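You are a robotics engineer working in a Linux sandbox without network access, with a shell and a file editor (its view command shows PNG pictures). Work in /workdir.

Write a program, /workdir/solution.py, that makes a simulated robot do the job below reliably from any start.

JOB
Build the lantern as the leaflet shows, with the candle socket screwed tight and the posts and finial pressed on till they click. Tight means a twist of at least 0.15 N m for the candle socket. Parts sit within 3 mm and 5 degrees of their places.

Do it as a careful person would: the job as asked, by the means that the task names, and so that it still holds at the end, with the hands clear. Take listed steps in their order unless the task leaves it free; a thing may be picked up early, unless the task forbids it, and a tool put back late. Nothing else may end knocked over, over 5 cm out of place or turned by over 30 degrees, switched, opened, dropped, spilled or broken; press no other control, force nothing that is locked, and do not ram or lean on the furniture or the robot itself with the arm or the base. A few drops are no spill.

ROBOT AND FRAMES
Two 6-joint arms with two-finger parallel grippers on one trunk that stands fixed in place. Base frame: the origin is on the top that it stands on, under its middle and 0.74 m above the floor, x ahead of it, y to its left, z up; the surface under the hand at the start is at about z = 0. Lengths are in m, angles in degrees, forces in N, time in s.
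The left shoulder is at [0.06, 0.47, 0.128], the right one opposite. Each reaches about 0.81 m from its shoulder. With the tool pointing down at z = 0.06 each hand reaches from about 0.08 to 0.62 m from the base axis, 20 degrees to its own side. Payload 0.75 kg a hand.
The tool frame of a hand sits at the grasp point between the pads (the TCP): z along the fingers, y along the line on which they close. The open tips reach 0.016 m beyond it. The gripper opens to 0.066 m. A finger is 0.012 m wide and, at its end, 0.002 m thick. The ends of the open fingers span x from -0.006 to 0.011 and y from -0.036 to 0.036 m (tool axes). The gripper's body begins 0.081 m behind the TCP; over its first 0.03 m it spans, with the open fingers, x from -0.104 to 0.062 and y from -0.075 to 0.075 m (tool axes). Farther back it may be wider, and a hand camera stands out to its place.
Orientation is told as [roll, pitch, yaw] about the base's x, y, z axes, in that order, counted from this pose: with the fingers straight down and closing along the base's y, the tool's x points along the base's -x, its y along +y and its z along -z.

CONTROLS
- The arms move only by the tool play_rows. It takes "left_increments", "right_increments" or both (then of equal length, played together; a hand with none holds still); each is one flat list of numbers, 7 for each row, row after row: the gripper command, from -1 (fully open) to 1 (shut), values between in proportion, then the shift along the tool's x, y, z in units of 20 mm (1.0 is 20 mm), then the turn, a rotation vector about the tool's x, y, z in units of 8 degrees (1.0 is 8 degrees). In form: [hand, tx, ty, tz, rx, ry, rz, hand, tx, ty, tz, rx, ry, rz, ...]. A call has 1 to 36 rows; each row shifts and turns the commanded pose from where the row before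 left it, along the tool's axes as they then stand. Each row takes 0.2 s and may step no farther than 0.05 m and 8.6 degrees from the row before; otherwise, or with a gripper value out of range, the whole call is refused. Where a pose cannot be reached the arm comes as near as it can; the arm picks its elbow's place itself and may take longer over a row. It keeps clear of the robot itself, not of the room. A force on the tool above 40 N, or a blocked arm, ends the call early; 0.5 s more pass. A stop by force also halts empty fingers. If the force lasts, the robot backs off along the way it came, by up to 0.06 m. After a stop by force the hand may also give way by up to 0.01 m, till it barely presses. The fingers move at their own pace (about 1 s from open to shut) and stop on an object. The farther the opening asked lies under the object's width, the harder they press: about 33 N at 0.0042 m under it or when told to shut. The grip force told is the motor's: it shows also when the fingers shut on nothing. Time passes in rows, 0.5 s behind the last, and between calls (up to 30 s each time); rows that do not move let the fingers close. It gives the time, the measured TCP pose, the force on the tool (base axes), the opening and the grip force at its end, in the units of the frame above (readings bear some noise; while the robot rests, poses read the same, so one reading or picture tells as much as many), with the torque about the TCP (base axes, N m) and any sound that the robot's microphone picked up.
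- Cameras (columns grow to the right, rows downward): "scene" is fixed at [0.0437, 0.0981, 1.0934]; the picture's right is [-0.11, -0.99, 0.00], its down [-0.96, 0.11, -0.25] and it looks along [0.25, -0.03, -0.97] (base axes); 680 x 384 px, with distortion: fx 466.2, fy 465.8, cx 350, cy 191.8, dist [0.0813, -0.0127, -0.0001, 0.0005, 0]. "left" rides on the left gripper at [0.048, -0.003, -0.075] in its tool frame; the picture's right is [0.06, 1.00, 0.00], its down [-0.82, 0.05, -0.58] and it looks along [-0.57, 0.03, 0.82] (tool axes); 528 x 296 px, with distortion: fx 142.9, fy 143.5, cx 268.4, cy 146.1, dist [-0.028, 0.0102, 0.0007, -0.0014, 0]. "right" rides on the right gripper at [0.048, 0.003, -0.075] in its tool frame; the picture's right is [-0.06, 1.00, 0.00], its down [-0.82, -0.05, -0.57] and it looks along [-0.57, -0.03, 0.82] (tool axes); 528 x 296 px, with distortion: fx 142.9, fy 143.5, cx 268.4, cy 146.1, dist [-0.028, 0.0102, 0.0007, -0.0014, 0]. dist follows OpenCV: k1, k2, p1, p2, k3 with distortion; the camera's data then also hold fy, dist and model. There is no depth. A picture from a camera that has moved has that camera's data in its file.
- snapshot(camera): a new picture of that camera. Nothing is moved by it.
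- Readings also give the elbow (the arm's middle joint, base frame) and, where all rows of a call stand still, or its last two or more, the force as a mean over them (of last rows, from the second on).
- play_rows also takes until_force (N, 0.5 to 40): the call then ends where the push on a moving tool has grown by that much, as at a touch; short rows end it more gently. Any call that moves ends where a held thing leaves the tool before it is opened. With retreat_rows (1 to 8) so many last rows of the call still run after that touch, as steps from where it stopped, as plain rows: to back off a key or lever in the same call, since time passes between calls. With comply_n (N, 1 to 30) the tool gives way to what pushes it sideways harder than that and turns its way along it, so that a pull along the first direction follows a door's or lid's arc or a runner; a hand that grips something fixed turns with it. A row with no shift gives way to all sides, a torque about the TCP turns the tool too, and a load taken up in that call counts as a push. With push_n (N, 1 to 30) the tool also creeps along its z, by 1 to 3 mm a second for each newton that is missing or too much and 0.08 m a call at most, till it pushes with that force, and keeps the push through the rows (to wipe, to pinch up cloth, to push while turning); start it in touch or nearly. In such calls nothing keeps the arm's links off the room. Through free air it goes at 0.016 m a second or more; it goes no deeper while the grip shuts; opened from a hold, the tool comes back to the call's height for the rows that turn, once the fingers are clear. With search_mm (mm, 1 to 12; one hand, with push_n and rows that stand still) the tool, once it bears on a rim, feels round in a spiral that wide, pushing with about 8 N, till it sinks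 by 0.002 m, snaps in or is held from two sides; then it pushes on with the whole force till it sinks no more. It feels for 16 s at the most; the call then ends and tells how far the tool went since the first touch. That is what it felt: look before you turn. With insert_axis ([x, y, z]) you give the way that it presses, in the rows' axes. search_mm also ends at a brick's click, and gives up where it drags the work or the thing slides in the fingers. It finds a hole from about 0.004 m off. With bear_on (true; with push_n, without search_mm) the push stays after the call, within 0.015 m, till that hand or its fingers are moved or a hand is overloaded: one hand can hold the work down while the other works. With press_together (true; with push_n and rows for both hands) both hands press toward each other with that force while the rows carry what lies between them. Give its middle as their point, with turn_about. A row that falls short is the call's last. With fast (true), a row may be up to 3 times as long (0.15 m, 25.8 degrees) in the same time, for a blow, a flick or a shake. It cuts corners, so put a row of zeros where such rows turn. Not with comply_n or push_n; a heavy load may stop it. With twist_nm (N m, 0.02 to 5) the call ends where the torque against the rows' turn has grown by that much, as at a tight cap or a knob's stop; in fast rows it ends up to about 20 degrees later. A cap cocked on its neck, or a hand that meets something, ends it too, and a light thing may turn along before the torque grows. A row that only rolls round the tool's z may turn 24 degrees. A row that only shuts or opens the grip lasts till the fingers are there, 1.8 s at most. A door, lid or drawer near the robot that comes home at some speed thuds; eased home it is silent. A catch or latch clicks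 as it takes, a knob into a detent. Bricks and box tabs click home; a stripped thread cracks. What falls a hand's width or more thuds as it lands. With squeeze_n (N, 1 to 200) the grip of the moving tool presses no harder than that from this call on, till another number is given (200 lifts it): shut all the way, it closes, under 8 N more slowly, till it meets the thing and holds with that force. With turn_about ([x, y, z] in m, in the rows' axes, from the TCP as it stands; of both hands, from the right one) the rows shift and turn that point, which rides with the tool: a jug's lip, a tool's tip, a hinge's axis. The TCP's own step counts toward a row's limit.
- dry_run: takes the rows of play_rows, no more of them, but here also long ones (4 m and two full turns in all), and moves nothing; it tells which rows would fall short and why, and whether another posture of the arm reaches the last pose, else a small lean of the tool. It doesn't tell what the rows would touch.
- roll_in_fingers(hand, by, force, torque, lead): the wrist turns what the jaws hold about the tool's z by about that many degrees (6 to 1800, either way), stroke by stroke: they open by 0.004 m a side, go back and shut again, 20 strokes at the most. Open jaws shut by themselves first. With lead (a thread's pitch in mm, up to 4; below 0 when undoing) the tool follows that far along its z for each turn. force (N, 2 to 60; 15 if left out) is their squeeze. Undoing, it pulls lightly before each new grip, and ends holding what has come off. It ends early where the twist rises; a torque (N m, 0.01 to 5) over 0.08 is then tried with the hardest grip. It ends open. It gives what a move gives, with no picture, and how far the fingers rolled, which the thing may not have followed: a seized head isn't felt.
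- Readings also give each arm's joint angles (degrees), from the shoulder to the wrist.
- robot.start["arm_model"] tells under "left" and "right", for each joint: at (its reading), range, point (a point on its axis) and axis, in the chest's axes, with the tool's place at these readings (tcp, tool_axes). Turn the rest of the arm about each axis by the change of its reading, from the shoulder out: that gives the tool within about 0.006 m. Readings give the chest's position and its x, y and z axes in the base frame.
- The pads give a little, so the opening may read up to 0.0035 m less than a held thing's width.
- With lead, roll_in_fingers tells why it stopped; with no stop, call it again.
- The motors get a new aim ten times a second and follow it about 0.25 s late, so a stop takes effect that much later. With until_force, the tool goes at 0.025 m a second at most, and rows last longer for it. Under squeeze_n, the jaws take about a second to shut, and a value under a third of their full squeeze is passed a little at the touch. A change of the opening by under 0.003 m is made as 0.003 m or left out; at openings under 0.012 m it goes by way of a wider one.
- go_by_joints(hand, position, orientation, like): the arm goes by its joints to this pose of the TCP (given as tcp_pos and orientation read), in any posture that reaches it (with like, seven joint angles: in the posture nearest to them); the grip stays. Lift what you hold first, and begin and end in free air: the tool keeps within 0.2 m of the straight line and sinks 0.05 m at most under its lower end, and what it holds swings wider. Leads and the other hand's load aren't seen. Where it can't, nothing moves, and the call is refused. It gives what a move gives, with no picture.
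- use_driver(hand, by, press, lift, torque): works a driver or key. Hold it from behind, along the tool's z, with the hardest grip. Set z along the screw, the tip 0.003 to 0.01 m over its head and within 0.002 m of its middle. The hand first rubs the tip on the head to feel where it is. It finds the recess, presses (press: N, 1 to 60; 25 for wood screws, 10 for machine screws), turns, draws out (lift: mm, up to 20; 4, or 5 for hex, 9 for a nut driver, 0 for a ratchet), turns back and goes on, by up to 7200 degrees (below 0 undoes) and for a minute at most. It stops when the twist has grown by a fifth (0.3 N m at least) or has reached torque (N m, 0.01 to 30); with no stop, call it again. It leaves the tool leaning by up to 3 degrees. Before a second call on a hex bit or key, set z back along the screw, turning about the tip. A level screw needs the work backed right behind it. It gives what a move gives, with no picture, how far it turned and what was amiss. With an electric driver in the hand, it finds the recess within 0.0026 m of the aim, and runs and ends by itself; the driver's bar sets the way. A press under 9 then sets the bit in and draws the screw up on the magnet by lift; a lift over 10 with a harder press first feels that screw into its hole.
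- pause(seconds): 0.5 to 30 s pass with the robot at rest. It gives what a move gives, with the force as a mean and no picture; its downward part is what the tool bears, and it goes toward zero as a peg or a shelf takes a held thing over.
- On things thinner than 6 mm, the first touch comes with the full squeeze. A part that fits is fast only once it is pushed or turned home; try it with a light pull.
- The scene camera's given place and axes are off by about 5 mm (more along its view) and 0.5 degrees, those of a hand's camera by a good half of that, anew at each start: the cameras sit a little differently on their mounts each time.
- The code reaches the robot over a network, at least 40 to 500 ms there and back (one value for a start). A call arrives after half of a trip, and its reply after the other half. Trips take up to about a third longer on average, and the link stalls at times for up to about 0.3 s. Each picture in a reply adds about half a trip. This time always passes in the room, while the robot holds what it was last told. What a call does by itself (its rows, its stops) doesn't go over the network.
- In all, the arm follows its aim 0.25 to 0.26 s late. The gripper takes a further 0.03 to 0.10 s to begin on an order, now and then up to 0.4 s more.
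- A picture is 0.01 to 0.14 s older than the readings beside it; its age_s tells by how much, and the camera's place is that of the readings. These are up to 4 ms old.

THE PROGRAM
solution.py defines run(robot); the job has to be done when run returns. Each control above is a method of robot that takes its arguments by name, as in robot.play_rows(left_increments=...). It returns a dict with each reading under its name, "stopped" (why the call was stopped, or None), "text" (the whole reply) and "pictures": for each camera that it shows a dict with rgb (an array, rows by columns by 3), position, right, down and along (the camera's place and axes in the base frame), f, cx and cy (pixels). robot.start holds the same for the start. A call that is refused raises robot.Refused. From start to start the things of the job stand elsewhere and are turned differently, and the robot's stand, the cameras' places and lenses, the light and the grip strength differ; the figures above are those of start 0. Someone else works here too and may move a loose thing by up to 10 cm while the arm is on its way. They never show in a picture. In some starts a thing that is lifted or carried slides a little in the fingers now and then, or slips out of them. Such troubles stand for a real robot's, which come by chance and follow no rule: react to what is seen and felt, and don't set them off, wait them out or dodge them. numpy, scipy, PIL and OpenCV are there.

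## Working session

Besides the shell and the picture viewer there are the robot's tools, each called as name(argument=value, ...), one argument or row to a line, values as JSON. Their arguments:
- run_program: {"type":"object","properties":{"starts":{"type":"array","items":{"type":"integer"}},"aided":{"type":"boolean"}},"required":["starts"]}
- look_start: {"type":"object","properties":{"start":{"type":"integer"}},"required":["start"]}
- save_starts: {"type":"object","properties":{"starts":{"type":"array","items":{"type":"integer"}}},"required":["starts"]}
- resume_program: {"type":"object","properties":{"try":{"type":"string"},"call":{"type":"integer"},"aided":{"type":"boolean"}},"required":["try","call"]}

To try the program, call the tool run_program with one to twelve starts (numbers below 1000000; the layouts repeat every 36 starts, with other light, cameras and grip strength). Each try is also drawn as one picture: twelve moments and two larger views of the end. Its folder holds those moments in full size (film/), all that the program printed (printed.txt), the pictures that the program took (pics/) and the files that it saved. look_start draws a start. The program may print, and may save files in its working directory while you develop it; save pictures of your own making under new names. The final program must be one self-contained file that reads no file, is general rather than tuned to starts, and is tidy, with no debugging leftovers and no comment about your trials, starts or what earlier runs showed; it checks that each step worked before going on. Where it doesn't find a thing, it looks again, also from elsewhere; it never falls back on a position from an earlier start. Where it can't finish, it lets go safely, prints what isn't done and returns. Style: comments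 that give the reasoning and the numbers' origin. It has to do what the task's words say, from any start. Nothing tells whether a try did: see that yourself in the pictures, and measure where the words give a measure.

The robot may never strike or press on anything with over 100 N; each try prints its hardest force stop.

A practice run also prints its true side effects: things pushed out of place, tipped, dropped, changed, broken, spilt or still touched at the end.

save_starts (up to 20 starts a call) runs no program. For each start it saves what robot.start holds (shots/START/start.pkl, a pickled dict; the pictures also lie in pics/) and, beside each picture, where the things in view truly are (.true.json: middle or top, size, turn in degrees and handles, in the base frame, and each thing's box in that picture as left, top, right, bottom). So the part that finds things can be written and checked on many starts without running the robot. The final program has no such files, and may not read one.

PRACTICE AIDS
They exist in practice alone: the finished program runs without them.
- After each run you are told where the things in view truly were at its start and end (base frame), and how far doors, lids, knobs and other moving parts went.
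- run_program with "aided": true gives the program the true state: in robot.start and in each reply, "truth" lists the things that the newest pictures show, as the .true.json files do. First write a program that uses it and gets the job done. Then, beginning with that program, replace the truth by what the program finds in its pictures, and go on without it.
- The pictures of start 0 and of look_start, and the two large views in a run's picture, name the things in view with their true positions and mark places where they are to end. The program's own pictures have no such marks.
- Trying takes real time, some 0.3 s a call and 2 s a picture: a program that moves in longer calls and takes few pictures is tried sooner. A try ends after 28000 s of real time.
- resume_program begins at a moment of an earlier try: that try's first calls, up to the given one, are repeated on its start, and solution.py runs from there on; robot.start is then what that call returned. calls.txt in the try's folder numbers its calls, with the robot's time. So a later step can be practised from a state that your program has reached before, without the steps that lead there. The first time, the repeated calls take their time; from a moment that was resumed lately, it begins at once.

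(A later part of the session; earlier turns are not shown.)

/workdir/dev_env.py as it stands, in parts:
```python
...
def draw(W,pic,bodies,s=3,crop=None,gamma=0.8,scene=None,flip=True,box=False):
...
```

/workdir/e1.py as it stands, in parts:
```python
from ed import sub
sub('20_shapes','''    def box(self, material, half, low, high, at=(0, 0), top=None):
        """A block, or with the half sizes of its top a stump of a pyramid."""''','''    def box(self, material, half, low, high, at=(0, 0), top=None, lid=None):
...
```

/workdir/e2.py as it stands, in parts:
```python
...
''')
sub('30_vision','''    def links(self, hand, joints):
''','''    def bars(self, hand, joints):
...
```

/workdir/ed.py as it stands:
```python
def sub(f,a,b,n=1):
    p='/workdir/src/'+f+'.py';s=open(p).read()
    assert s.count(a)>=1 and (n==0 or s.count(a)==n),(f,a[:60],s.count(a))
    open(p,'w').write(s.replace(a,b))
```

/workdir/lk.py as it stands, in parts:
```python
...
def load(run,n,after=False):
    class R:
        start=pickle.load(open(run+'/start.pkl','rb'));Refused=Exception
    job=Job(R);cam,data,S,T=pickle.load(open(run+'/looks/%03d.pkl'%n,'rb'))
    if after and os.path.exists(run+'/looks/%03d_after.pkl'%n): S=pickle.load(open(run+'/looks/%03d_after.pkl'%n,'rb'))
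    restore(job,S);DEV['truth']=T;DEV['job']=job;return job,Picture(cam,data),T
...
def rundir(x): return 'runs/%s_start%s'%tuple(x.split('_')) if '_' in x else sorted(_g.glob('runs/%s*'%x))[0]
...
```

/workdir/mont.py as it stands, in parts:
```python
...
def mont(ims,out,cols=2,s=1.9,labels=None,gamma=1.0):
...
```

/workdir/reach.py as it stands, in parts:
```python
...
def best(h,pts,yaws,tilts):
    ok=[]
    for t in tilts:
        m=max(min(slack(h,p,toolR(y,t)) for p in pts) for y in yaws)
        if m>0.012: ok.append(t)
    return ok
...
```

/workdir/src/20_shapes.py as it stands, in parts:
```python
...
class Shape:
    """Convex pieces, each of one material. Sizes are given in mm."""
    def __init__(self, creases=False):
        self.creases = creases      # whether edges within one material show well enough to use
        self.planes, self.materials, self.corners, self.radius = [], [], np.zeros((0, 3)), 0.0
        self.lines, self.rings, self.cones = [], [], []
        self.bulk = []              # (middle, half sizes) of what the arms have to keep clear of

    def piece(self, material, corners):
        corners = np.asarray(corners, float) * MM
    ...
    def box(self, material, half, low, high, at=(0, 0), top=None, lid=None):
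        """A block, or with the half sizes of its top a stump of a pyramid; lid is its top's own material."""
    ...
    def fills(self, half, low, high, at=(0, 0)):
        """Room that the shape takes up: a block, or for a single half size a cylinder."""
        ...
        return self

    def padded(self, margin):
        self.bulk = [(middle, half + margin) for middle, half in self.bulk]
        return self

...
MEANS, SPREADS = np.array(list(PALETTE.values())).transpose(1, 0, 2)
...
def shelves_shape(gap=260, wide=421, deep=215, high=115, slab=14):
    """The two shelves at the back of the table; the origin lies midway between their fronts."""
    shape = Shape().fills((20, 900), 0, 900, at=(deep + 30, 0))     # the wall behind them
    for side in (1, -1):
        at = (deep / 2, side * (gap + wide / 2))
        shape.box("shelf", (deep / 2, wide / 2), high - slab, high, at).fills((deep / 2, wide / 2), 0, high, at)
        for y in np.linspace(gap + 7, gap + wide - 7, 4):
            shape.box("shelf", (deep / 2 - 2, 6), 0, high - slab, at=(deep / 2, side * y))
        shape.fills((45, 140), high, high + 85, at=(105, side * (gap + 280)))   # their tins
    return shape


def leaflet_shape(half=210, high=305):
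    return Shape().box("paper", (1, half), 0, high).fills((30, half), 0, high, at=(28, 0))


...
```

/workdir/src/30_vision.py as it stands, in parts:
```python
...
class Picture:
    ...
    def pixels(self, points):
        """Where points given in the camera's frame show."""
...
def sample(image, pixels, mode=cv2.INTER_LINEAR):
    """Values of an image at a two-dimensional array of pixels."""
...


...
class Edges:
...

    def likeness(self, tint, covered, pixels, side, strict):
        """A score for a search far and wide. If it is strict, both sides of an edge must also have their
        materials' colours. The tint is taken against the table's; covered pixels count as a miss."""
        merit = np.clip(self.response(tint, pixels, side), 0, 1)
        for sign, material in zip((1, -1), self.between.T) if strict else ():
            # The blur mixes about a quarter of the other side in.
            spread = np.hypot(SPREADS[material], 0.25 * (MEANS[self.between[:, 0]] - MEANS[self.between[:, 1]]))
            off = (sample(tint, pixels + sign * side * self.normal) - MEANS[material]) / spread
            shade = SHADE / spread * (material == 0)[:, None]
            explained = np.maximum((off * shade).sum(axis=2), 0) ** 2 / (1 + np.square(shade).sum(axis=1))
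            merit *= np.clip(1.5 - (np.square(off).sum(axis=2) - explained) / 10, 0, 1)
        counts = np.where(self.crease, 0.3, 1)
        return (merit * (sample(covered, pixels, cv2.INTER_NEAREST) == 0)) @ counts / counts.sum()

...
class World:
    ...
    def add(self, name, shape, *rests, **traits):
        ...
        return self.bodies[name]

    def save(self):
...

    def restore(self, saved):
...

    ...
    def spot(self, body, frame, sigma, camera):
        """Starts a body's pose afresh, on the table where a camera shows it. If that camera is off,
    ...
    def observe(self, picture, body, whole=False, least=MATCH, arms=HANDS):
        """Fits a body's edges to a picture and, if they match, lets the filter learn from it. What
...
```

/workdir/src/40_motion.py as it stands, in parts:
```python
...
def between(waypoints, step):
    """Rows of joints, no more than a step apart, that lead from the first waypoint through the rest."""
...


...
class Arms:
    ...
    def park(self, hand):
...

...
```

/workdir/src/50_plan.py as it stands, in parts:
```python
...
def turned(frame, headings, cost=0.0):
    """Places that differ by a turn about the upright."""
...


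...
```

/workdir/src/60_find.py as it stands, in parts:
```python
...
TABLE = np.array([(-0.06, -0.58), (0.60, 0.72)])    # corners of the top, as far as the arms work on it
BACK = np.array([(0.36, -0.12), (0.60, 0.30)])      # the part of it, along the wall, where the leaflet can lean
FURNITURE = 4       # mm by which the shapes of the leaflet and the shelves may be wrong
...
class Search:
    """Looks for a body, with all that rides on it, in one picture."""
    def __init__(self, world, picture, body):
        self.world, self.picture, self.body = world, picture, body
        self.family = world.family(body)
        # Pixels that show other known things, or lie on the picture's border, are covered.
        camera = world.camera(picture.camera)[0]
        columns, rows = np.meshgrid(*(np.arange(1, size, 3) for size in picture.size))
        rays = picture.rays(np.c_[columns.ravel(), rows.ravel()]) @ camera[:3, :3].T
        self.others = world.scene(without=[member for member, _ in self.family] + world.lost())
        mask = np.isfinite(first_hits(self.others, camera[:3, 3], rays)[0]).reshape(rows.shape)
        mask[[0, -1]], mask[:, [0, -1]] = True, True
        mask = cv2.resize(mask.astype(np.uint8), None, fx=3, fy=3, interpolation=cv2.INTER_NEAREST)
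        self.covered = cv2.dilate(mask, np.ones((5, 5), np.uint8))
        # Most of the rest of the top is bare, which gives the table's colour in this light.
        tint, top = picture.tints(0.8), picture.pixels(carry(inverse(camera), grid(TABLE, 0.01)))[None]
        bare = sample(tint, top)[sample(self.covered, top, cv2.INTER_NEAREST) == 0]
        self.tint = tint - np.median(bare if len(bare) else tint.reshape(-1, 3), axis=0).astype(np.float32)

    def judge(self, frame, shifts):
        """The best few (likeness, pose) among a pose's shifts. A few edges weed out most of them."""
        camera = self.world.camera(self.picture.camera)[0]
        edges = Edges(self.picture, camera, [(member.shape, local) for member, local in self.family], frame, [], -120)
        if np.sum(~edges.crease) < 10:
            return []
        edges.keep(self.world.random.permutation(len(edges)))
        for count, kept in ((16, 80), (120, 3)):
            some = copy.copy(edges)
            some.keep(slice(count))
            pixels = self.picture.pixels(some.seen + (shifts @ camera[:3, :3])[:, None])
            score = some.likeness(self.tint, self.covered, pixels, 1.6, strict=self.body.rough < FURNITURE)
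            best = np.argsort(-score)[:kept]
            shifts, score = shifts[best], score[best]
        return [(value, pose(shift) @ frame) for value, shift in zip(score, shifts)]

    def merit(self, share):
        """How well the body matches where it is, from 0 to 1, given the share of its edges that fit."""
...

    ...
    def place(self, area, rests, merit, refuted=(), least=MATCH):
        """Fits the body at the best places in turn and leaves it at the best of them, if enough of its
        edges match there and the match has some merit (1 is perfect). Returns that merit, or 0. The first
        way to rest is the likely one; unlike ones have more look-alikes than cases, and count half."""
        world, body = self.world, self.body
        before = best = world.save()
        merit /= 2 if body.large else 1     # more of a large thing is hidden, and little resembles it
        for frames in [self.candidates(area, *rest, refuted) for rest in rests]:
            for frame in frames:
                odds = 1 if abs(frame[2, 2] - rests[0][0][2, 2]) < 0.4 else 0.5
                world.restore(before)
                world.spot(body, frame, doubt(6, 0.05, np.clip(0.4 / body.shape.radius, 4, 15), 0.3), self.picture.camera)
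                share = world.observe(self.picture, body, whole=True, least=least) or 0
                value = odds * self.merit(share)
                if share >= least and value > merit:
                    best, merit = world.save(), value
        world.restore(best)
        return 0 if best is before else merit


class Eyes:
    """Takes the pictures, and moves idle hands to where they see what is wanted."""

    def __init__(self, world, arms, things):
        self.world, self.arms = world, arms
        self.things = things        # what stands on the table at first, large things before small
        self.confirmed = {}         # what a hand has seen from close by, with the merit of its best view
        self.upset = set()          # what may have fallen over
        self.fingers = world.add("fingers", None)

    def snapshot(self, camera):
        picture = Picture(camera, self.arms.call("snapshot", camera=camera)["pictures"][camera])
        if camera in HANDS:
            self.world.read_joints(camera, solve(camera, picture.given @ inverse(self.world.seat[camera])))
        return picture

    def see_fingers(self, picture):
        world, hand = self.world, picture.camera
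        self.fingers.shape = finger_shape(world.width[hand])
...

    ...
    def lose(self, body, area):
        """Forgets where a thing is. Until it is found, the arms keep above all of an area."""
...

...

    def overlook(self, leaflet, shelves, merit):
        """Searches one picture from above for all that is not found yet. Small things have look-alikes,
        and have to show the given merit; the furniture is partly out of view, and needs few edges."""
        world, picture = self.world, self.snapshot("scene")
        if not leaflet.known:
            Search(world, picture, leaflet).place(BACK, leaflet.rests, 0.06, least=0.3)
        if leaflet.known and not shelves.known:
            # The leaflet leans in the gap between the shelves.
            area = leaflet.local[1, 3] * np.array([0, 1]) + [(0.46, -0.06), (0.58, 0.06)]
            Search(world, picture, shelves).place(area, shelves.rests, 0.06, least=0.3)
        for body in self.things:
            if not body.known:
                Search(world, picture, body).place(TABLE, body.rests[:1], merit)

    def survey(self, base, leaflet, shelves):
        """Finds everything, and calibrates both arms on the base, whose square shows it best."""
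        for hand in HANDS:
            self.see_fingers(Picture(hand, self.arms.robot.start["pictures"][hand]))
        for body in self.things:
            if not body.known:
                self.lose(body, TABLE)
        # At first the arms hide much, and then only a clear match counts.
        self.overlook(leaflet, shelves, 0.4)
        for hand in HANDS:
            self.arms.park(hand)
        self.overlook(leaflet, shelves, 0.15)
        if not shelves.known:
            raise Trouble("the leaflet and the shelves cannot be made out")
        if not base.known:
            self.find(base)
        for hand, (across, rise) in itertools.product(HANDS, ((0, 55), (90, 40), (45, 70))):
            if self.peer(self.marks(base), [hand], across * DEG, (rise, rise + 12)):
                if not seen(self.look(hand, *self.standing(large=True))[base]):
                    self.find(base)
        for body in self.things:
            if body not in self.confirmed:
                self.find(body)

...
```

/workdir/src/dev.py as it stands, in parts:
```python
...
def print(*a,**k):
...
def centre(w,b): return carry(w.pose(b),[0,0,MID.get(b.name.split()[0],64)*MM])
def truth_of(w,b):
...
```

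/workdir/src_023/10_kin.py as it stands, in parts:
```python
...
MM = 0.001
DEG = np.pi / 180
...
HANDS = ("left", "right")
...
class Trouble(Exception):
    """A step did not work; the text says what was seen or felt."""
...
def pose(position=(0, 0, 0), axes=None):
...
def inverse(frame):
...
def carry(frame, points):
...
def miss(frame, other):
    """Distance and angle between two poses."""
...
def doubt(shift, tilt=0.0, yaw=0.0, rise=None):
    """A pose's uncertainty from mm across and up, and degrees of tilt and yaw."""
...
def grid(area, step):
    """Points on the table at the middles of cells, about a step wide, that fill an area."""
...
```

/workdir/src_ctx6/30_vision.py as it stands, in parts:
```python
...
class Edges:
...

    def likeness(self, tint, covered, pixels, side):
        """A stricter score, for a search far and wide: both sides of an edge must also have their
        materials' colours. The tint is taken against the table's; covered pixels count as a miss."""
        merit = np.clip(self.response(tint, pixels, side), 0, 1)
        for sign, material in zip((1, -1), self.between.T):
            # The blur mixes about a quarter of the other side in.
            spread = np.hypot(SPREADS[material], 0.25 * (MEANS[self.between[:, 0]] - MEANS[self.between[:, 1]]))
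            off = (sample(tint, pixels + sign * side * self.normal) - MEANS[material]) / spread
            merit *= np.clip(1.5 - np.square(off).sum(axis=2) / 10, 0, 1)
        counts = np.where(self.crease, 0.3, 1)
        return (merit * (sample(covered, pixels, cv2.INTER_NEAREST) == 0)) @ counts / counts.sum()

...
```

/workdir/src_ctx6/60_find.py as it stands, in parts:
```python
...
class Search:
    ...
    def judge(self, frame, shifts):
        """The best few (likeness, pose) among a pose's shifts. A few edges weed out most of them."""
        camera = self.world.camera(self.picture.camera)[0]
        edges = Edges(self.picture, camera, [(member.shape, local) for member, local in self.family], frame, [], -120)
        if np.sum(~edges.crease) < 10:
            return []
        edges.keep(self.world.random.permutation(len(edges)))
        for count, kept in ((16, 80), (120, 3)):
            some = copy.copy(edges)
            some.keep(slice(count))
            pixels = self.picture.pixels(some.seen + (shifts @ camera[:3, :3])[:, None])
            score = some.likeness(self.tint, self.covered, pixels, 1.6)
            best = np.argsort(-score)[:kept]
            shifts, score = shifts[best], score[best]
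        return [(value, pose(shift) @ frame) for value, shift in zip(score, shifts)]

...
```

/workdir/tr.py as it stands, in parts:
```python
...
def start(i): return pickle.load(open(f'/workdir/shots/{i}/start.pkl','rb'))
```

View /workdir/v/a.png

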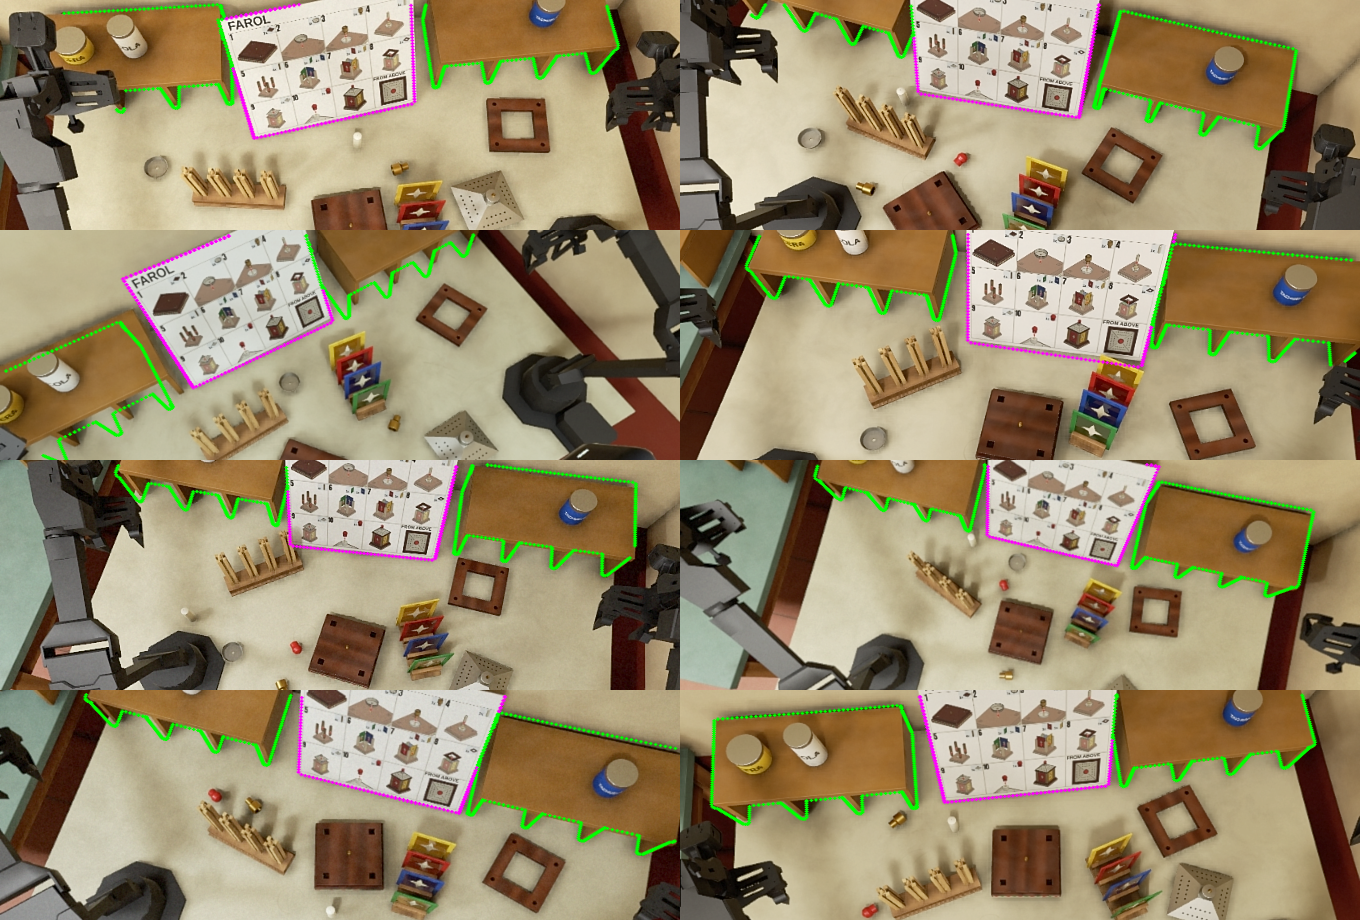

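```bash
cd /workdir; export OMP_NUM_THREADS=1 OPENBLAS_NUM_THREADS=1; cp -r src src_024; grep -n "def grid" -A8 src/10_kin.py; grep -n "def doubt" -A6 src/10_kin.py; python3 - <<'E'
from ed import sub
sub('20_shapes','''        self.bulk = []              # (middle, half sizes) of what the arms have to keep clear of
''','''        self.bulk = []              # (middle, half sizes) of what the arms have to keep clear of
        self.spots = None           # points on and round a plain face, and which of them are on it
''')
sub('20_shapes','''    def padded(self, margin):''','''    def plain(self, low, high):
        """Spreads points 12 mm apart between two corners, over a face and a little past its edges."""
        spots = np.array(list(itertools.product(*(np.arange(a, b + 1, 12) for a, b in zip(low, high))))) * MM
        self.spots = spots, np.any([(spots @ planes[:, :3].T + planes[:, 3]).max(axis=1) < 0 for planes in self.planes], axis=0)
        return self

    def padded(self, margin):''')
sub('20_shapes','''        shape.fills((45, 140), high, high + 85, at=(105, side * (gap + 280)))   # their tins
    return shape''','''        shape.fills((45, 140), high, high + 85, at=(105, side * (gap + 280)))   # their tins
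    return shape.plain((6, -702, high - 1), (deep, 702, high - 1))''')
sub('20_shapes','''    return Shape().box("paper", (1, half), 0, high).fills((30, half), 0, high, at=(28, 0))''','''    shape = Shape().box("paper", (1, half), 0, high).fills((30, half), 0, high, at=(28, 0))
    return shape.plain((0, -half - 30, -18), (0, half + 30, high + 24))''')
sub('60_find','''BACK = np.array([(0.36, -0.12), (0.60, 0.30)])      # the part of it, along the wall, where the leaflet can lean''',
'''BACK = np.array([(0.38, -0.12), (0.60, 0.28)])      # the part of it, along the wall, where the leaflet can stand''')
sub('60_find','''            score = some.likeness(self.tint, self.covered, pixels, 1.6, strict=self.body.rough < FURNITURE)''','''            score = some.likeness(self.tint, self.covered, pixels, 1.6)''')
sub('30_vision','''    def likeness(self, tint, covered, pixels, side, strict):
        """A score for a search far and wide. If it is strict, both sides of an edge must also have their
        materials' colours. The tint is taken against the table's; covered pixels count as a miss."""''','''    def likeness(self, tint, covered, pixels, side):
        """A score for a search far and wide, for which both sides of an edge must also have their
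        materials' colours. The tint is taken against the table's; covered pixels count as a miss."""''')
sub('30_vision','''zip((1, -1), self.between.T) if strict else ():''','''zip((1, -1), self.between.T):''')
sub('60_find','''        mask = cv2.resize(mask.astype(np.uint8), None, fx=3, fy=3, interpolation=cv2.INTER_NEAREST)''','''        mask = cv2.resize(mask.astype(np.uint8), tuple(picture.size), interpolation=cv2.INTER_NEAREST)''')
sub('60_find','''        world.restore(best)
        return 0 if best is before else merit

''','''        world.restore(best)
        return 0 if best is before else merit

    def furnish(self, turns):
        """Finds furniture, which is plain and partly out of view, by its colour: it stands where its face
        covers most pixels of that colour, and fewest lie just outside. Its edges then tell the rest."""
        world, body, (spots, on) = self.world, self.body, self.body.shape.spots
        own, table = (np.exp(-np.square((self.tint - MEANS[kind]) / SPREADS[kind]).sum(axis=2) / 6)
                      for kind in (body.shape.materials[0], 0))
        votes = ((2 * own / (own + table + 0.05) - 1) * (self.covered == 0)).astype(np.float32)
        camera, shifts, found = world.camera("scene")[0], grid(BACK, 0.008), []
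        for _, frame in turned(np.eye(4), turns):
            points = carry(inverse(camera) @ frame @ body.rests[0][0], spots)
            score = sample(votes, self.picture.pixels(points + (shifts @ camera[:3, :3])[:, None])) @ np.where(on, 1, -1)
            found.append((score.max() / on.sum(), pose(shifts[score.argmax()]) @ frame @ body.rests[0][0]))
        score, frame = max(found, key=lambda entry: entry[0])
        if score < 0.05:
            raise Trouble(f"the {body.name} cannot be made out")
        world.spot(body, frame, doubt(5, 0.05, 2, 0.05) if len(turns) > 1 else doubt(12, 0.05, 0.1, 0.05), "scene")
        world.observe(self.picture, body, least=0.3)

''')
s=open('src/60_find.py').read()
a=s.index('    def overlook(');b=s.index('        if not base.known:')
s=s[:a]+'''    def overlook(self, leaflet, shelves):
        """Searches one picture from above for everything."""
        world, picture = self.world, self.snapshot("scene")
        Search(world, picture, leaflet).furnish(np.arange(-16, 17, 4) * DEG)
        Search(world, picture, shelves).furnish([0])
        for body in self.things:
            Search(world, picture, body).place(TABLE, body.rests[:1], 0.15)

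    def survey(self, base, leaflet, shelves):
        """Finds everything, and calibrates both arms on the base, whose square shows it best. A false
        match may have spoilt an earlier survey, so nothing of that is kept."""
        self.world.restore(self.blank)
        self.confirmed.clear()
        for hand in HANDS:
            self.arms.park(hand)
            self.see_fingers(self.snapshot(hand))
        self.overlook(leaflet, shelves)
'''+s[b:]
open('src/60_find.py','w').write(s)
sub('60_find','''        self.fingers = world.add("fingers", None)
''','''        self.fingers = world.add("fingers", None)
        for body in things:
            self.lose(body, TABLE)
        self.blank = world.save()
''')
E
grep -n "def turned" -A5 src/*.py; grep -n "see_fingers" src/*.py
```

```text
122:def grid(area, step):
123-    """Points on the table at the middles of cells, about a step wide, that fill an area."""
124-    counts = np.ceil((area[1] - area[0]) / step - 1e-6).astype(int)
125-    cells = (np.array(list(np.ndindex(*counts))) + 0.5) / counts
126-    return np.pad(area[0] + cells * (area[1] - area[0]), ((0, 0), (0, 1)))
127-
128-
129-# ---------------------------------------------------------------------------------- the arms
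130-
117:def doubt(shift, tilt=0.0, yaw=0.0, rise=None):
118-    """A pose's uncertainty from mm across and up, and degrees of tilt and yaw."""
119-    return np.array([shift * MM] * 2 + [(shift if rise is None else rise) * MM] + [tilt * DEG] * 2 + [yaw * DEG])
120-
121-
122-def grid(area, step):
123-    """Points on the table at the middles of cells, about a step wide, that fill an area."""
src/50_plan.py:62:def turned(frame, headings, cost=0.0):
src/50_plan.py-63-    """Places that differ by a turn about the upright."""
src/50_plan.py-64-    return [(cost, pose(frame[:3, 3], turn(2, towards) @ frame[:3, :3])) for towards in headings]
src/50_plan.py-65-
src/50_plan.py-66-
src/50_plan.py-67-def strain(room, tools, heights, passing=()):
src/60_find.py:136:    def see_fingers(self, picture):
src/60_find.py:283:            self.see_fingers(self.snapshot(hand))
src/exp.py:12:        pic=job.snapshot(h);job.see_fingers(pic)
```

```bash
cd /workdir; export OMP_NUM_THREADS=1 OPENBLAS_NUM_THREADS=1; python3 - <<'E'
from ed import sub
sub('60_find','''        for body in things:
            self.lose(body, TABLE)
        self.blank = world.save()
''','''        for hand in HANDS:
            self.see_fingers(Picture(hand, arms.robot.start["pictures"][hand]))
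        self.blank = world.save()
''')
sub('60_find','''        for hand in HANDS:
            self.arms.park(hand)
            self.see_fingers(self.snapshot(hand))
        self.overlook''','''        for body in self.things:
            self.lose(body, TABLE)
        for hand in HANDS:
            self.arms.park(hand)
        self.overlook''')
E
cat > tf4.py <<'E'
from lk import *
for x in sys.argv[1:]:
    job,pic,T=load(rundir(x),2);w=job.world;w.restore(job.eyes.blank);t0=time.time()
    for b in job.eyes.things: job.eyes.lose(b,TABLE)
    job.eyes.snapshot=lambda c:pic
    job.eyes.overlook(job.leaflet,job.shelves);out=x
    for b in job.eyes.things:
        t=truth_of(w,b) if b.known else None
        out+=' %s:%s'%(b.name[:3],'NONE' if not b.known else '?' if t is None else '%.0f/%.2f'%(np.linalg.norm((centre(w,b)-t['centre'])[:2])/MM,Search(w,pic,b).merit(1)))
    print(out,'%.0fs'%(time.time()-t0),flush=True)
    if x in('024_58',): mont([draw(w,pic,[job.shelves,job.leaflet],s=1,flip=False)[:230]],'v/b.png',cols=1,s=1)
E
(python3 tf4.py 024_58 024_15 024_3 024_54 024_11 024_56 024_57 024_60 024_52 024_53 024_55 024_7 022_5 > f1.txt 2>&1 &) ; (python3 tf4.py 021_14 021_2 021_23 021_9 022_0 022_1 022_10 022_26 022_28 022_4 023_12 023_13 023_6 023_8 > f2.txt 2>&1 &); cat src/50_plan.py
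```

```text
# ---------------------------------------------------------------------------------- choosing grips

Plan = collections.namedtuple("Plan", "cost hand grip goal")
# grips: (cost, tool pose on the part); width: of the part between the pads; opening: of the fingers
# round it; squeeze in N; lift: what frees it from where it stands; stroke: its way into its place;
# others: handlings that only serve to get it out of a tight spot.
Handling = collections.namedtuple("Handling", "grips width opening squeeze lift stroke others")
ALL_ROUND = np.arange(24) * 15 * DEG
SQUARE = np.arange(4) * 90 * DEG
STANDOFF = 50 * MM      # how far over a grip the free travel ends: the fingers then clear every part
HOVER = 25 * MM         # and how far over the start of a stroke


def pinches(point, depth, headings, leans, cost=0.0, middle=2.5):
    """Grips with the fingertips so many mm past a point. The fingers' middle lies 2.5 mm along the tool's x."""
    return [(cost, pose(np.array(point) * MM, tool_axes(towards, lean * DEG)) @ pose(np.array([-middle, 0, depth - 16]) * MM))
            for towards in headings for lean in leans]


def pane_grips():
    """On the top border, best in its middle, where the pane hangs straight."""
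    return sum((pinches((along, 0, 119), 11, SQUARE[::2], range(-40, 71, 10), abs(along) / 40)
                for along in (0, 14, -14, 26, -26)), [])


def frame_grips():
    """Across a bar, as deep as the table allows."""
    grips = []
    for side, along, lean in itertools.product(SQUARE, (0, 18, -18), range(-35, 56, 10)):
        low = 2.2 + 5 * np.cos(lean * DEG) + 5 * abs(np.sin(lean * DEG))
        grips += [(cost, pose(axes=turn(2, side)) @ grip)
                  for cost, grip in pinches((along, 56, low), 5, SQUARE[::2], [lean], abs(along) / 30)]
    return grips


def handling(grips, width, spare, squeeze, lift, stroke, *others):
    return Handling(grips, width * MM, min((width + 2 * spare) * MM, OPEN), squeeze, lift * MM, stroke * MM, others)


def by_the_ends(length):
    """For a lying part: this turns the hand by a right angle against a grip on its sides."""
    grips = [(1.0, pose(np.array([0, 0, length / 2]) * MM, turn(0, 90 * DEG)) @ grip)
             for _, grip in pinches((0, 0, 0), 6, SQUARE[::2], range(-60, 61, 10))]
    return handling([(cost, pose(axes=turn(2, side)) @ grip) for cost, grip in grips for side in SQUARE[1::2]],
                    length, 7, 15, 25, 0)


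# Grips that lean by 45 degrees or so on a lying part lean as much the other way once it stands.
# Thin tin and wax get a light squeeze.
DISH = handling(pinches((0, 0, 11), 8.3, ALL_ROUND, (0, 12, -12, 24)), 53.5, 7, 6, 25, 17)
SOCKET = handling(pinches((0, 0, 29), 8, ALL_ROUND, range(-135, 136, 9)), 28.5, 7, 200, 30, 12, by_the_ends(38.5))
# Screwing turns the hand round its own axis, which has to be the socket's.
SCREWING = handling(pinches((0, 0, 30), 9, ALL_ROUND, [0], middle=0), 28.5, 7, 200, 0, 0)
CANDLE = handling(pinches((0, 0, 44), 11, ALL_ROUND, range(-90, 91, 10)), 20, 8, 15, 25, 20)
POST = handling(pinches((0, 0, 114), 14, SQUARE, range(-90, 91, 10)), 23, 6, 200, 30, 15)
PANE = handling(pane_grips(), 4, 7, 200, 40, 131)
FRAME = handling(frame_grips(), 32, 7, 200, 25, 12)
ROOF = handling(pinches((0, 0, 60), 8, ALL_ROUND, range(-30, 61, 10)), 32, 7, 200, 25, 13)
FINIAL = handling(pinches((0, 0, 19.4), 8, ALL_ROUND, range(-90, 91, 6)), 28, 7, 200, 30, 12, by_the_ends(34))


def turned(frame, headings, cost=0.0):
    """Places that differ by a turn about the upright."""
    return [(cost, pose(frame[:3, 3], turn(2, towards) @ frame[:3, :3])) for towards in headings]


def strain(room, tools, heights, passing=()):
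    """A cost for each tool pose, also raised by some heights: 0 where the joints and the gaps are
    roomy, growing as either gets tight, infinite where it cannot be done. Some more heights may be
    passed on the way in, and count only for their gaps."""
    _, first, back = np.unique(tools.reshape(-1, 16).round(4) + 0.0, axis=0, return_index=True, return_inverse=True)
    distinct = tools.reshape(-1, 4, 4)[first]
    joints = np.array([room.world.joints_for(room.hand, raised(distinct, height)) for height in heights])
    spare = joint_room(joints).min(axis=0)
    # The fingers must close about level, and the wrist must not have to swing over on the way up.
    spare[(np.abs(distinct[:, 2, 1]) > 0.4) | (np.abs(joints[-1] - joints[0]).max(axis=1) > 70 * DEG)] = -1
    spare[room.world.bars(room.hand, joints).any(axis=0)] = -1
    gap = np.where(spare > -2 * DEG, 0.05, -1.0)
    for rows in [*joints, *(room.world.joints_for(room.hand, raised(distinct, height)) for height in passing)]:
        some = np.flatnonzero(gap > -2 * MM)
        if len(some):
            gap[some] = np.minimum(gap[some], room.clearance(rows[some]))
    cost = (np.maximum(1 - spare / (10 * DEG), 0) * 1.5 + np.maximum(-spare / DEG, 0) * 2
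            + np.maximum(1 - gap / (15 * MM), 0) + np.maximum(1 - gap / (5 * MM), 0) * 4 + np.maximum(-gap / MM, 0) * 3
            + np.square(joints[0][:, [3, 5]] / (170 * DEG)).sum(axis=1) * 0.4)
    # A stretched arm is sluggish and turns each move's noise into a wide swing of elbow and wrist.
    cost += np.maximum((75 * DEG - joints[:, :, 2].min(axis=0)) / (25 * DEG), 0) ** 2
    return np.where(gap > -2 * MM, cost, np.inf)[back.ravel()].reshape(tools.shape[:-2])


def slant(tools):
    """Upright fingers see and press best. Leaning ones do better with the camera under them, and
    they lean sideways only where nothing else will do."""
    lean = np.arccos(np.clip(-tools[..., 2, 2], -1, 1)) / (40 * DEG)
    return lean**2 * np.where(tools[..., 2, 0] > 0, 0.75, 0.5) + 8 * np.abs(tools[..., 2, 1])


def taking(world, hand, how, frames):
    """The cost of each grip on a part at each of some poses."""
    costs, grips = (np.array(column) for column in zip(*how.grips))
    tools = np.array(frames)[:, None] @ grips
    room = Room(world, hand, world.scene(()), arm_balls(how.opening, settled=True))
    return costs + slant(tools) + strain(room, tools, STANDOFF * np.array([0, 0.2, 0.5, 1]), [1.6 * STANDOFF])


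def placing(world, hand, part, how, grips, goals):
    """The cost of each (cost, pose) goal with each grip."""
    costs, frames = (np.array(column) for column in zip(*goals))
    tools = frames[:, None] @ grips
    room = Room(world, hand, world.scene((), [part]), arm_balls(how.opening, settled=True))
    return costs[:, None] + slant(tools) + strain(room, tools, (0, how.stroke, max(how.stroke + HOVER, STANDOFF)))


def choose(world, part, how, goals, starts=None):
    """The hand, the grip and the goal's number that take a part to one of its goals with the least
    strain: one plan for each pose that it might start from, or for the one that it has."""
    starts = [world.pose(part)] if starts is None else starts
    plans = [Plan(np.inf, None, None, None)] * len(starts)
    for hand in HANDS:
        first = taking(world, hand, how, starts)
        usable = np.flatnonzero(np.isfinite(first).any(axis=0))
        if len(usable):
            grips = np.array([how.grips[index][1] for index in usable])
            second = placing(world, hand, part, how, grips, goals)
            for start, costs in enumerate(first[:, usable] + second.min(axis=0)):
                best = costs.argmin()
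                if costs[best] < plans[start].cost:
                    plans[start] = Plan(costs[best], hand, grips[best], second[:, best].argmin())
    return plans


def free_spots(world, part, count=8):
    """Spots of bare table, spread out, on which a part can be set down for a change of grip."""
    spots = grid(np.array([(0.1, -0.3), (0.46, 0.42)]), 0.02)
    gaps = gaps_to(world.scene((), [part]), spots + 0.01 * UP, 0.2)
    merit = np.minimum(gaps - part.shape.radius, 0.06) - 0.1 * np.linalg.norm(spots - (0.27, 0.05, 0), axis=1)
    merit[gaps < part.shape.radius + 0.015] = -np.inf
    chosen = []
    while len(chosen) < count and np.isfinite(merit.max()):
        chosen.append(spots[merit.argmax()])
        merit[np.linalg.norm(spots - chosen[-1], axis=1) < 0.07] = -np.inf
    return chosen


def viewpoints(world, hand, point, ranges, rises):
    """Tool poses all round a point whose camera has it just past the fingertips, with their headings."""
    tools, headings = [], []
    for towards, distance, rise in itertools.product(ALL_ROUND, ranges, rises):
        axes = tool_axes(towards, (68 - rise) * DEG)
        sight = turn(2, towards) @ turn(1, rise * DEG)[:, 0]
        tools.append(pose(point - distance * sight - axes @ world.seat[hand][:3, 3], axes))
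        headings.append(towards)
    return np.array(tools), np.array(headings)


def lookout(world, hand, marks, busy=(), across=None, ranges=(0.2, 0.25, 0.3), rises=(12, 25, 40)):
    """A pose from which a hand sees some points well, clear of the other arm where it is and at
    some poses to come; if a heading is given, it looks across that. Returns a cost and the pose."""
    other = OTHER[hand]
    worker = [world.arm(other, world.joints_for(other, tool)) for tool in busy]
    room = Room(world, hand, world.scene([other] if busy else []) + sum(worker, []), arm_balls(OPEN))
    middle = marks.mean(axis=0)
    tools, headings = viewpoints(world, hand, middle, ranges, rises)
    joints = world.joints_for(hand, tools)
    cost = strain(room, tools, [0]) + np.linalg.norm(tools[:, :3, 3] - middle, axis=1) * 6
    cost += np.minimum(np.abs(joints - world.joints[hand]).sum(axis=1) / (120 * DEG), 0.6)
    if across is not None:
        cost += np.cos(headings - across) ** 2 * 1.5
    screens = world.scene([other] if busy else [])
    best = np.inf, None
    for index in np.argsort(cost)[:40]:
        if cost[index] >= best[0]:
            break
        eye = (tools[index] @ world.seat[hand])[:3, 3]
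        total = cost[index] + 4 * (hidden(screens, eye, marks, 0.03) + max(1 - room.clearance(joints[index])[0] / 0.03, 0))
        if total < best[0]:
            best = total, tools[index]
    return best


# Where each part belongs, in the frame of what carries it.
DISH_PLACE = pose((0, 0, BASE_TOP))
SOCKET_START = pose((0, 0, BASE_TOP + 5 * MM))      # on the start of the thread
SOCKET_PLACE = pose((0, 0, BASE_TOP + 2 * MM))      # three turns of 1 mm farther down, on the dish
CANDLE_PLACE = pose((0, 0, 19 * MM))
POST_PLACES = [pose((POST_OFFSET * x, POST_OFFSET * y, BASE_TOP)) for x, y in CORNERS]
PANE_PLACES = [pose(axes=turn(2, side)) @ pose((POST_OFFSET, 0, BASE_TOP), turn(2, 90 * DEG)) for side in SQUARE]
FRAME_PLACE = pose((0, 0, BASE_TOP + 130 * MM))
ROOF_PLACE = pose((0, 0, 0.8 * MM))
FINIAL_PLACE = pose((0, 0, 67.5 * MM))
# The leaflet's order of the panes, and their order round the lantern, anticlockwise from above.
PANES = ("green", "blue", "red", "yellow")
PANES_ROUND = ("red", "yellow", "blue", "green")
```

```bash
cd /workdir; cat lg.py; grep -n "TAKE post\|SET post\|short\|TROUBLE" runs/024_start11/log.txt | sed -n 1,60p | cut -c1-110 | tr '\n' ';' | cut -c1-2500
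```

```text
import sys,re
# lg.py RUN_START from_cp [to_cp] : compact log
r='runs/%s_start%s/log.txt'%tuple(sys.argv[1].split('_'));L=open(r).read().split('\n')
a=0 if sys.argv[2]=='-' else next(i for i,l in enumerate(L) if sys.argv[2] in l)
b=next((i for i,l in enumerate(L) if i>a and len(sys.argv)>3 and sys.argv[3] in l),len(L))
out=[]
for l in L[a:b+1]:
    if 'arrive err' in l or (re.search(r'play . rows5  ',l) and 'stop' not in l): continue
    l=re.sub(r' \w+:-','',l);l=l.replace('(0.0mm 0.0d)','').replace(' play','').replace('mm ',' ').replace('rows','r')
    if ' err ' in l and out: out[-1]+=' '+l.strip()
    else: out.append(l.strip())
print('\n'.join(l[:220] for l in out))
65:   short 0.2;84:   short 5.3;104:   short 0.6;123:   short 3.0;140:   short 0.8;173:   short 0.2;194:   short 3.0;204:TAKE post 4 left lean 10 cost 0.2;215:   short 0.7;220:SET post 4 on base lean 10;235:   short 3.2;259:   short 3.0;277:   short 3.1;287:TAKE post 3 left lean 10 cost 0.1;297:   short 1.0;302:SET post 3 on base lean 10;319:   short 2.7;329:TAKE post 2 left lean 0 cost 0.0;340:   short 0.4;345:SET post 2 on base lean 0;362:   short 2.8;372:TAKE post 1 left lean 0 cost 0.0;382:   short 0.6;387:SET post 1 on base lean 0;404:   short 3.2;422:   short 19.0;446:   short 7.1;465:   short 19.3;485:   short 6.6;503:   short 16.2;507:TROUBLE the post 1 stays 14 mm from its place ;510:SET post 1 on base lean 32;524:   short 14.9;543:   short 21.7;561:   short 15.8;563:TROUBLE the left arm does not reach regrip;564:SET post 1 on holder lean 56;581:   short 1.7;588:TAKE post 1 left lean 0 cost 0.0;598:   short 0.9;603:SET post 1 on base lean 0;620:   short 4.0;639:   short 3.0;659:   short 2.3;676:   short 0.9;695:   short 2.0;715:   short 2.4;734:   short 2.1;752:   short 1.9;774:   short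 2.5;792:   short 0.4;813:   short 2.4;831:   short 0.4;854:   short 4.1;879:   short 1.3;900:   short 2.8;904:TROUBLE the base is not where it was ;931:   short 3.4;
```

```bash
cd /workdir; sed -n 372,512p runs/024_start11/log.txt | sed -E 's/ \(0.0 0.0d\)//g' | awk '/ err /{printf " %s",$0;next}{printf "\n%s",$0}' | sed -E 's/  +/ /g' | cut -c1-190
```

```text
TAKE post 1 left lean 0 cost 0.0
 #258 t526 l r3 F[-1 0 -5] w35.2 
 #259 t530 l r17 F[ 1 -1 4] w35.2 
 #260 t532 l r3 F[ 2 -1 4] w35.2 err [0.5 -0.3 -0.2]mm [-0.1 0.1 -0.1]d err [0.5 -0.3 -0.2]mm [-0.1 0.1 -0.1]d
 look90 l base:0.77(0.2 0.1d)E[-0.3 -0.2 -0.3] holder:0.85(0.4 0.1d) post1:0.89(0.2 0.3d)E[1.0 0.4 0.0]
 #262 t534 l r5 F[ 0 -1 3] w35.2 
 #263 t536 l r8 {'until_force': 10} F[ 1 -2 4] w35.2 err [0.4 0.3 0.6]mm [-0.0 0.1 0.1]d
 short 0.6
 look91 l post1:0.91(0.2 0.2d)E[1.1 0.5 -0.0]
 #265 t538 l r3 {'squeeze_n': 200} F[ 1 -1 6] w22.1 
 #266 t540 l r5 F[-1 1 -6] w22.1 err [-1.0 0.8 -0.5]mm [0.1 0.2 -0.1]d
SET post 1 on base lean 0
 #268 t546 l r29 F[0 1 2] w22.1 err [-0.2 1.1 -3.5]mm [0.6 -0.5 -0.1]d
 #269 t554 r r32 F[1 1 4] w65.9 
 look93 r base:0.69(0.1 0.0d)E[-0.3 -0.3 -0.3] post1:0.60(1.1 0.3d)E[0.1 1.7 -0.7]
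 look94 l base:0.91(0.2 0.1d)E[-0.2 -0.1 -0.3] post1:0.97(0.9 0.1d)E[0.5 1.2 -0.6]
 #272 t557 l r5 F[ 1 -1 4] w22.1 
 #273 t558 l r5 F[0 0 3] w22.1 
 look95 r base:0.68(0.0 0.0d)E[-0.2 -0.1 -0.3] post1:0.52(0.0 0.0d)E[0.1 0.6 0.3]
 look96 l base:0.89(0.1 0.1d)E[-0.1 -0.1 -0.3] post1:0.94(0.3 0.1d)E[0.3 0.3 0.3]
 #276 t561 l r5 F[ 0 -1 4] w22.1 
 #277 t562 l r5 F[ 0 -1 2] w22.1 
 #278 t564 l r8 {'until_force': 10} F[-2 3 7] w22.1 err [-0.1 -0.0 3.2]mm [-0.3 0.1 0.2]d
 #279 t566 l r4 F[ 0 0 12] w22.1 err [0.0 -0.5 6.4]mm [-0.4 0.0 0.1]d
 #280 t568 l r6 F[ 0 3 -3] w22.1 
 short 3.2
 look97 r base:0.70(0.2 0.0d)E[0.1 -0.0 -0.3] post1:0.79(9.6 2.1d)E[-0.9 -3.7 6.7]
 look98 l base:0.82(0.3 0.1d)E[-0.2 -0.2 -0.3] post1:0.97(2.2 1.3d)E[0.3 -2.9 6.6]
 astray 8.6 [-1.6 -4.6 8.1]mm [-0.9 0.9 -0.4]d
 #283 t570 l r4 F[ 0 1 -4] w22.1 err [-0.4 1.1 -1.1]mm [0.3 0.0 -0.0]d
 #284 t571 l r5 F[0 2 2] w22.1 err [-0.6 0.4 -1.2]mm [0.3 0.2 0.1]d
 look99 r base:0.72(0.2 0.0d)E[0.0 -0.1 -0.3] post1:0.73(4.1 2.2d)E[-1.5 -4.3 4.8]
 look100 l base:0.87(0.3 0.0d)E[-0.3 -0.2 -0.3] post1:0.95(2.3 1.0d)E[-0.3 -3.4 4.0]
 #287 t574 l r5 F[-1 2 1] w22.1 
 look101 r base:0.71(0.2 0.0d)E[-0.0 -0.1 -0.3] post1:0.62(0.9 0.4d)E[-1.0 -4.3 4.8]
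 look102 l base:0.87(0.2 0.0d)E[-0.2 -0.2 -0.3] post1:0.96(1.0 0.4d)E[-0.1 -3.7 4.4]
 #290 t576 l r9 {'until_force': 10} F[ 0 2 -1] w22.1 row 4 (left hand): force on tool changed by as much as was asked err [-0.0 -0.3 19.9]mm [0.0 0.2 -0.3]d
 #291 t578 l r6 F[ 1 -7 16] w22.1 err [0.8 -5.5 11.1]mm [-1.6 -0.4 0.2]d
 #292 t580 l r6 F[ 0 2 -3] w22.1 
 short 19.0
 #293 t582 l r6 F[ 0 2 -7] w22.1 err [-0.1 -1.0 1.8]mm [-0.2 -0.0 0.0]d
 #294 t587 l r22 F[1 1 2] w22.1 err [-0.7 -0.6 0.9]mm [-0.3 -0.2 -0.2]d
 look103 r base:0.73(0.5 0.1d)E[0.3 -0.1 -0.3] post1:0.67(8.2 3.7d)E[-0.9 -2.7 4.8]
 look104 l base:0.88(0.5 0.1d)E[-0.2 0.0 -0.3] post1:0.92(2.2 0.8d)E[-0.0 -1.8 4.2]
 #297 t590 l r6 F[-2 4 -1] w22.1 
 look105 r base:0.70(0.1 0.0d)E[-0.2 0.1 -0.3] post1:0.62(0.4 0.7d)E[-0.2 -1.4 5.1]
 look106 l base:0.87(0.2 0.1d)E[0.0 -0.0 -0.3] post1:0.92(0.7 0.5d)E[0.4 -1.2 4.7]
 #300 t592 l r5 F[0 3 0] w22.1 
 #301 t593 l r5 F[0 0 3] w22.1 
 #302 t595 l r5 F[0 0 4] w22.1 
 #303 t596 l r5 F[ 0 -2 4] w22.1 
 #304 t598 l r5 F[ 0 -1 6] w22.1 
 #305 t600 l r8 {'until_force': 10} F[ 0 2 -2] w22.1 row 5 (left hand): force on tool changed by as much as was asked err [0.1 -4.8 19.6]mm [-2.0 -0.1 -0.3]d
 #306 t602 l r6 F[ 1 -3 3] w22.1 err [0.2 -8.2 4.7]mm [-2.7 -0.0 -0.1]d
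 #307 t603 l r6 {'until_force': 10} F[ 0 -4 7] w22.1 err [-0.1 -9.1 7.5]mm [-3.2 -0.2 -0.1]d
 #308 t605 l r7 F[ 1 -4 17] w22.1 err [-0.1 -10.6 13.1]mm [-3.9 -0.3 -0.1]d
 #309 t607 l r6 F[-2 2 0] w22.1 
 short 7.1
 look107 r base:0.70(1.9 0.9d)E[0.1 0.4 -0.3] post1:0.64(5.9 3.2d)E[-0.6 -4.6 5.1]
 look108 l base:0.78(0.3 0.1d)E[-0.1 0.2 -0.3] post1:0.91(1.4 0.8d)E[0.5 -4.1 4.6]
 astray 11.7 [-0.3 -11.8 6.1]mm [-1.0 0.7 -1.0]d
 #312 t610 l r4 F[ 0 0 -6] w22.1 err [-0.3 -4.6 2.7]mm [-2.0 -0.2 0.1]d
 #313 t611 l r5 F[ 0 -1 4] w22.1 err [-0.3 -5.2 4.4]mm [-2.3 -0.4 -0.2]d
 look109 r base:0.74(0.2 0.1d)E[-0.2 0.0 -0.3] post1:0.76(5.6 3.2d)E[-1.0 -3.8 4.8]
 look110 l base:0.80(0.2 0.1d)E[-0.5 -0.0 -0.3] post1:0.79(2.1 1.0d)E[-0.0 -3.1 3.9]
 #316 t614 l r6 F[ 0 -1 4] w22.1 
 look111 r base:0.72(0.1 0.0d)E[-0.3 -0.0 -0.3] post1:0.64(0.8 0.7d)E[-0.3 -2.8 3.9]
 look112 l base:0.84(0.1 0.1d)E[-0.4 -0.1 -0.3] post1:0.84(1.0 0.6d)E[0.3 -2.6 3.4]
 #319 t616 l r5 F[ 0 -1 3] w22.1 
 #320 t618 l r8 {'until_force': 10} F[-1 3 -1] w22.1 row 4 (left hand): force on tool changed by as much as was asked err [0.3 -4.0 19.5]mm [-1.4 0.0 -0.2]d
 #321 t619 l r6 F[ 0 0 12] w22.1 err [0.2 -9.1 11.8]mm [-3.2 -0.4 -0.1]d
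 #322 t621 l r6 F[ 0 -3 -1] w22.1 
 short 19.3
 #323 t622 l r3 F[ 0 1 -6] w22.1 err [-0.6 -3.3 2.6]mm [-1.4 0.2 -0.0]d
 #324 t624 l r8 F[0 2 0] w22.1 err [-0.6 -3.1 1.1]mm [-1.7 -0.1 -0.2]d
 look113 r base:0.73(0.1 0.1d)E[-0.5 -0.1 -0.3] post1:0.72(6.2 3.0d)E[-0.2 -3.4 5.1]
 look114 l base:0.82(0.1 0.0d)E[-0.4 -0.1 -0.3] post1:0.95(2.9 1.7d)E[0.6 -2.9 4.0]
 #327 t627 l r6 F[ 0 -2 4] w22.1 
 look115 r base:0.72(0.1 0.0d)E[-0.4 0.0 -0.2] post1:0.67(1.9 0.9d)E[-0.4 -1.9 2.7]
 look116 l base:0.81(0.2 0.0d)E[-0.3 -0.1 -0.2] post1:0.93(0.5 0.5d)E[0.3 -2.4 2.8]
 #330 t630 l r5 F[ 0 -1 3] w22.1 
 #331 t632 l r9 {'until_force': 10} F[ 0 0 -1] w22.1 row 7 (left hand): force on tool changed by as much as was asked err [1.4 -5.5 17.5]mm [-2.1 -0.2 0.4]d
 #332 t633 l r6 F[ 1 -2 4] w22.1 err [1.6 -8.0 2.6]mm [-2.7 -0.3 0.4]d
 #333 t635 l r5 {'until_force': 10} F[1 0 9] w22.1 err [2.1 -10.9 7.1]mm [-3.7 -0.8 0.3]d
 #334 t637 l r7 F[-2 3 13] w22.1 err [1.8 -11.4 12.6]mm [-4.3 -0.6 0.3]d
 #335 t639 l r6 F[-2 2 2] w22.1 
 short 6.6
 look117 r base:0.68(2.0 1.3d)E[-0.0 1.0 -0.3] post1:0.71(20.1 10.6d)E[0.5 -1.7 1.1]
 look118 l base:0.81(0.6 0.1d)E[0.6 0.6 -0.2] post1:0.83(0.5 0.3d)E[0.2 -0.3 1.0]
 astray 12.8 [0.2 -3.2 4.7]mm [4.7 1.3 -0.3]d
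 #338 t641 l r4 F[ 0 0 -6] w22.1 err [0.2 -2.2 -1.6]mm [-2.0 -0.3 0.4]d
 #339 t643 l r6 F[0 0 3] w22.1 err [0.0 -4.2 0.6]mm [-2.1 -0.5 0.5]d
 look119 r base:0.70(0.2 0.1d)E[0.4 0.5 -0.2] post1:0.83(1.9 1.2d)E[-0.4 -1.2 0.9]
 look120 l base:0.78(0.1 0.1d)E[0.4 0.4 -0.2] post1:0.75(0.4 0.4d)E[0.3 -1.7 0.8]
 #342 t646 l r5 F[-2 0 3] w22.1 
 look121 r base:0.70(0.2 0.0d)E[0.3 0.5 -0.2] post1:0.68(0.2 0.2d)E[0.0 -0.9 0.3]
 look122 l base:0.80(0.1 0.0d)E[0.4 0.5 -0.2] post1:0.68(0.2 0.2d)E[0.4 -1.6 1.2]
 #345 t648 l r8 {'until_force': 10} F[-2 2 -2] w22.1 row 7 (left hand): force on tool changed by as much as was asked err [0.5 -6.0 16.6]mm [-1.6 0.0 0.1]d
 #346 t650 l r6 F[ 2 -3 13] w22.1 err [1.6 -12.9 11.7]mm [-4.7 -0.5 0.3]d
 #347 t652 l r6 F[ 0 -2 2] w22.1 
 short 16.2
 #348 t653 l r3 F[ 0 0 -6] w22.1 err [0.0 -3.1 -1.3]mm [-2.3 0.1 0.4]d
 the post 1 stays 14 mm from its place
TROUBLE the post 1 stays 14 mm from its place 
 #349 t654 r r2 F[ 1 0 -5] w65.9 err [0.4 0.4 1.4]mm [0.2 -1.5 -0.1]d
SET post 1 on base lean 32
 #352 t657 l r9 F[ 1 -2 4] w22.1 err [-0.2 -5.3 0.8]mm [-2.4 -0.2 -0.0]d
```

```bash
cd /workdir; export OMP_NUM_THREADS=1 OPENBLAS_NUM_THREADS=1; cat diag.py | head -30; python3 diag.py 024_11:93,024_11:95,024_11:97 post1 130
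```

```text
# python3 diag.py RUN:n,... body box : edges after a forced fit; green ok, red offset, blue no trust
from lk import *
ims=[];box=int(sys.argv[3]);items=[x.split(':') for x in sys.argv[1].split(',')]
for r,n in items:
    job,pic,T=load(rundir(r),int(n));w=job.world;b=body(w,sys.argv[2])
    w.loosen(b,b.give);sh=w.observe(pic,b,least=0.05)
    fam=[(m,l) for m,l in w.family(b) if m is b or m.fast or b.rough]
    cam=w.camera(pic.camera)[0];fr=nudged(w.pose(b),w.state[w.slack])
    e=Edges(pic,cam,[(m.shape,l) for m,l in fam],fr,w.scene(HANDS,[m for m,_ in fam]))
    off,tr=e.measure(1.5);wt=e.worth()*~e.crease;wt/=wt.sum()
    print(r,n,'share %.2f'%sh,'untrusted %.2f'%(wt@(tr<=.35)),'off %.2f'%(wt@((tr>.35)&(abs(off)>=.8))),'n',len(e))
    s=500//box;im=cv2.resize(pic.rgb.astype(np.uint8),None,fx=s,fy=s,interpolation=cv2.INTER_CUBIC)
    for p,o,t,c in zip(e.pixel,off,tr,e.crease):
        if not c: cv2.circle(im,tuple(np.round((p+.5)*s).astype(int).tolist()),1,(0,80,255) if t<=.35 else (255,0,0) if abs(o)>=.8 else (0,255,0),-1)
    c=e.pixel.mean(0);x0,y0=np.clip(c-box/2,0,pic.size-box).astype(int);im=im[y0*s:(y0+box)*s,x0*s:(x0+box)*s]
    ims.append(im[::-1,::-1] if pic.camera!='scene' else im)
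mont(ims,'v/a.png',cols=3,s=1,labels=[n for r,n in items])
024_11 93 share 0.63 untrusted 0.28 off 0.10 n 217
024_11 95 share 0.53 untrusted 0.30 off 0.18 n 223
024_11 97 share 0.62 untrusted 0.31 off 0.09 n 193
```

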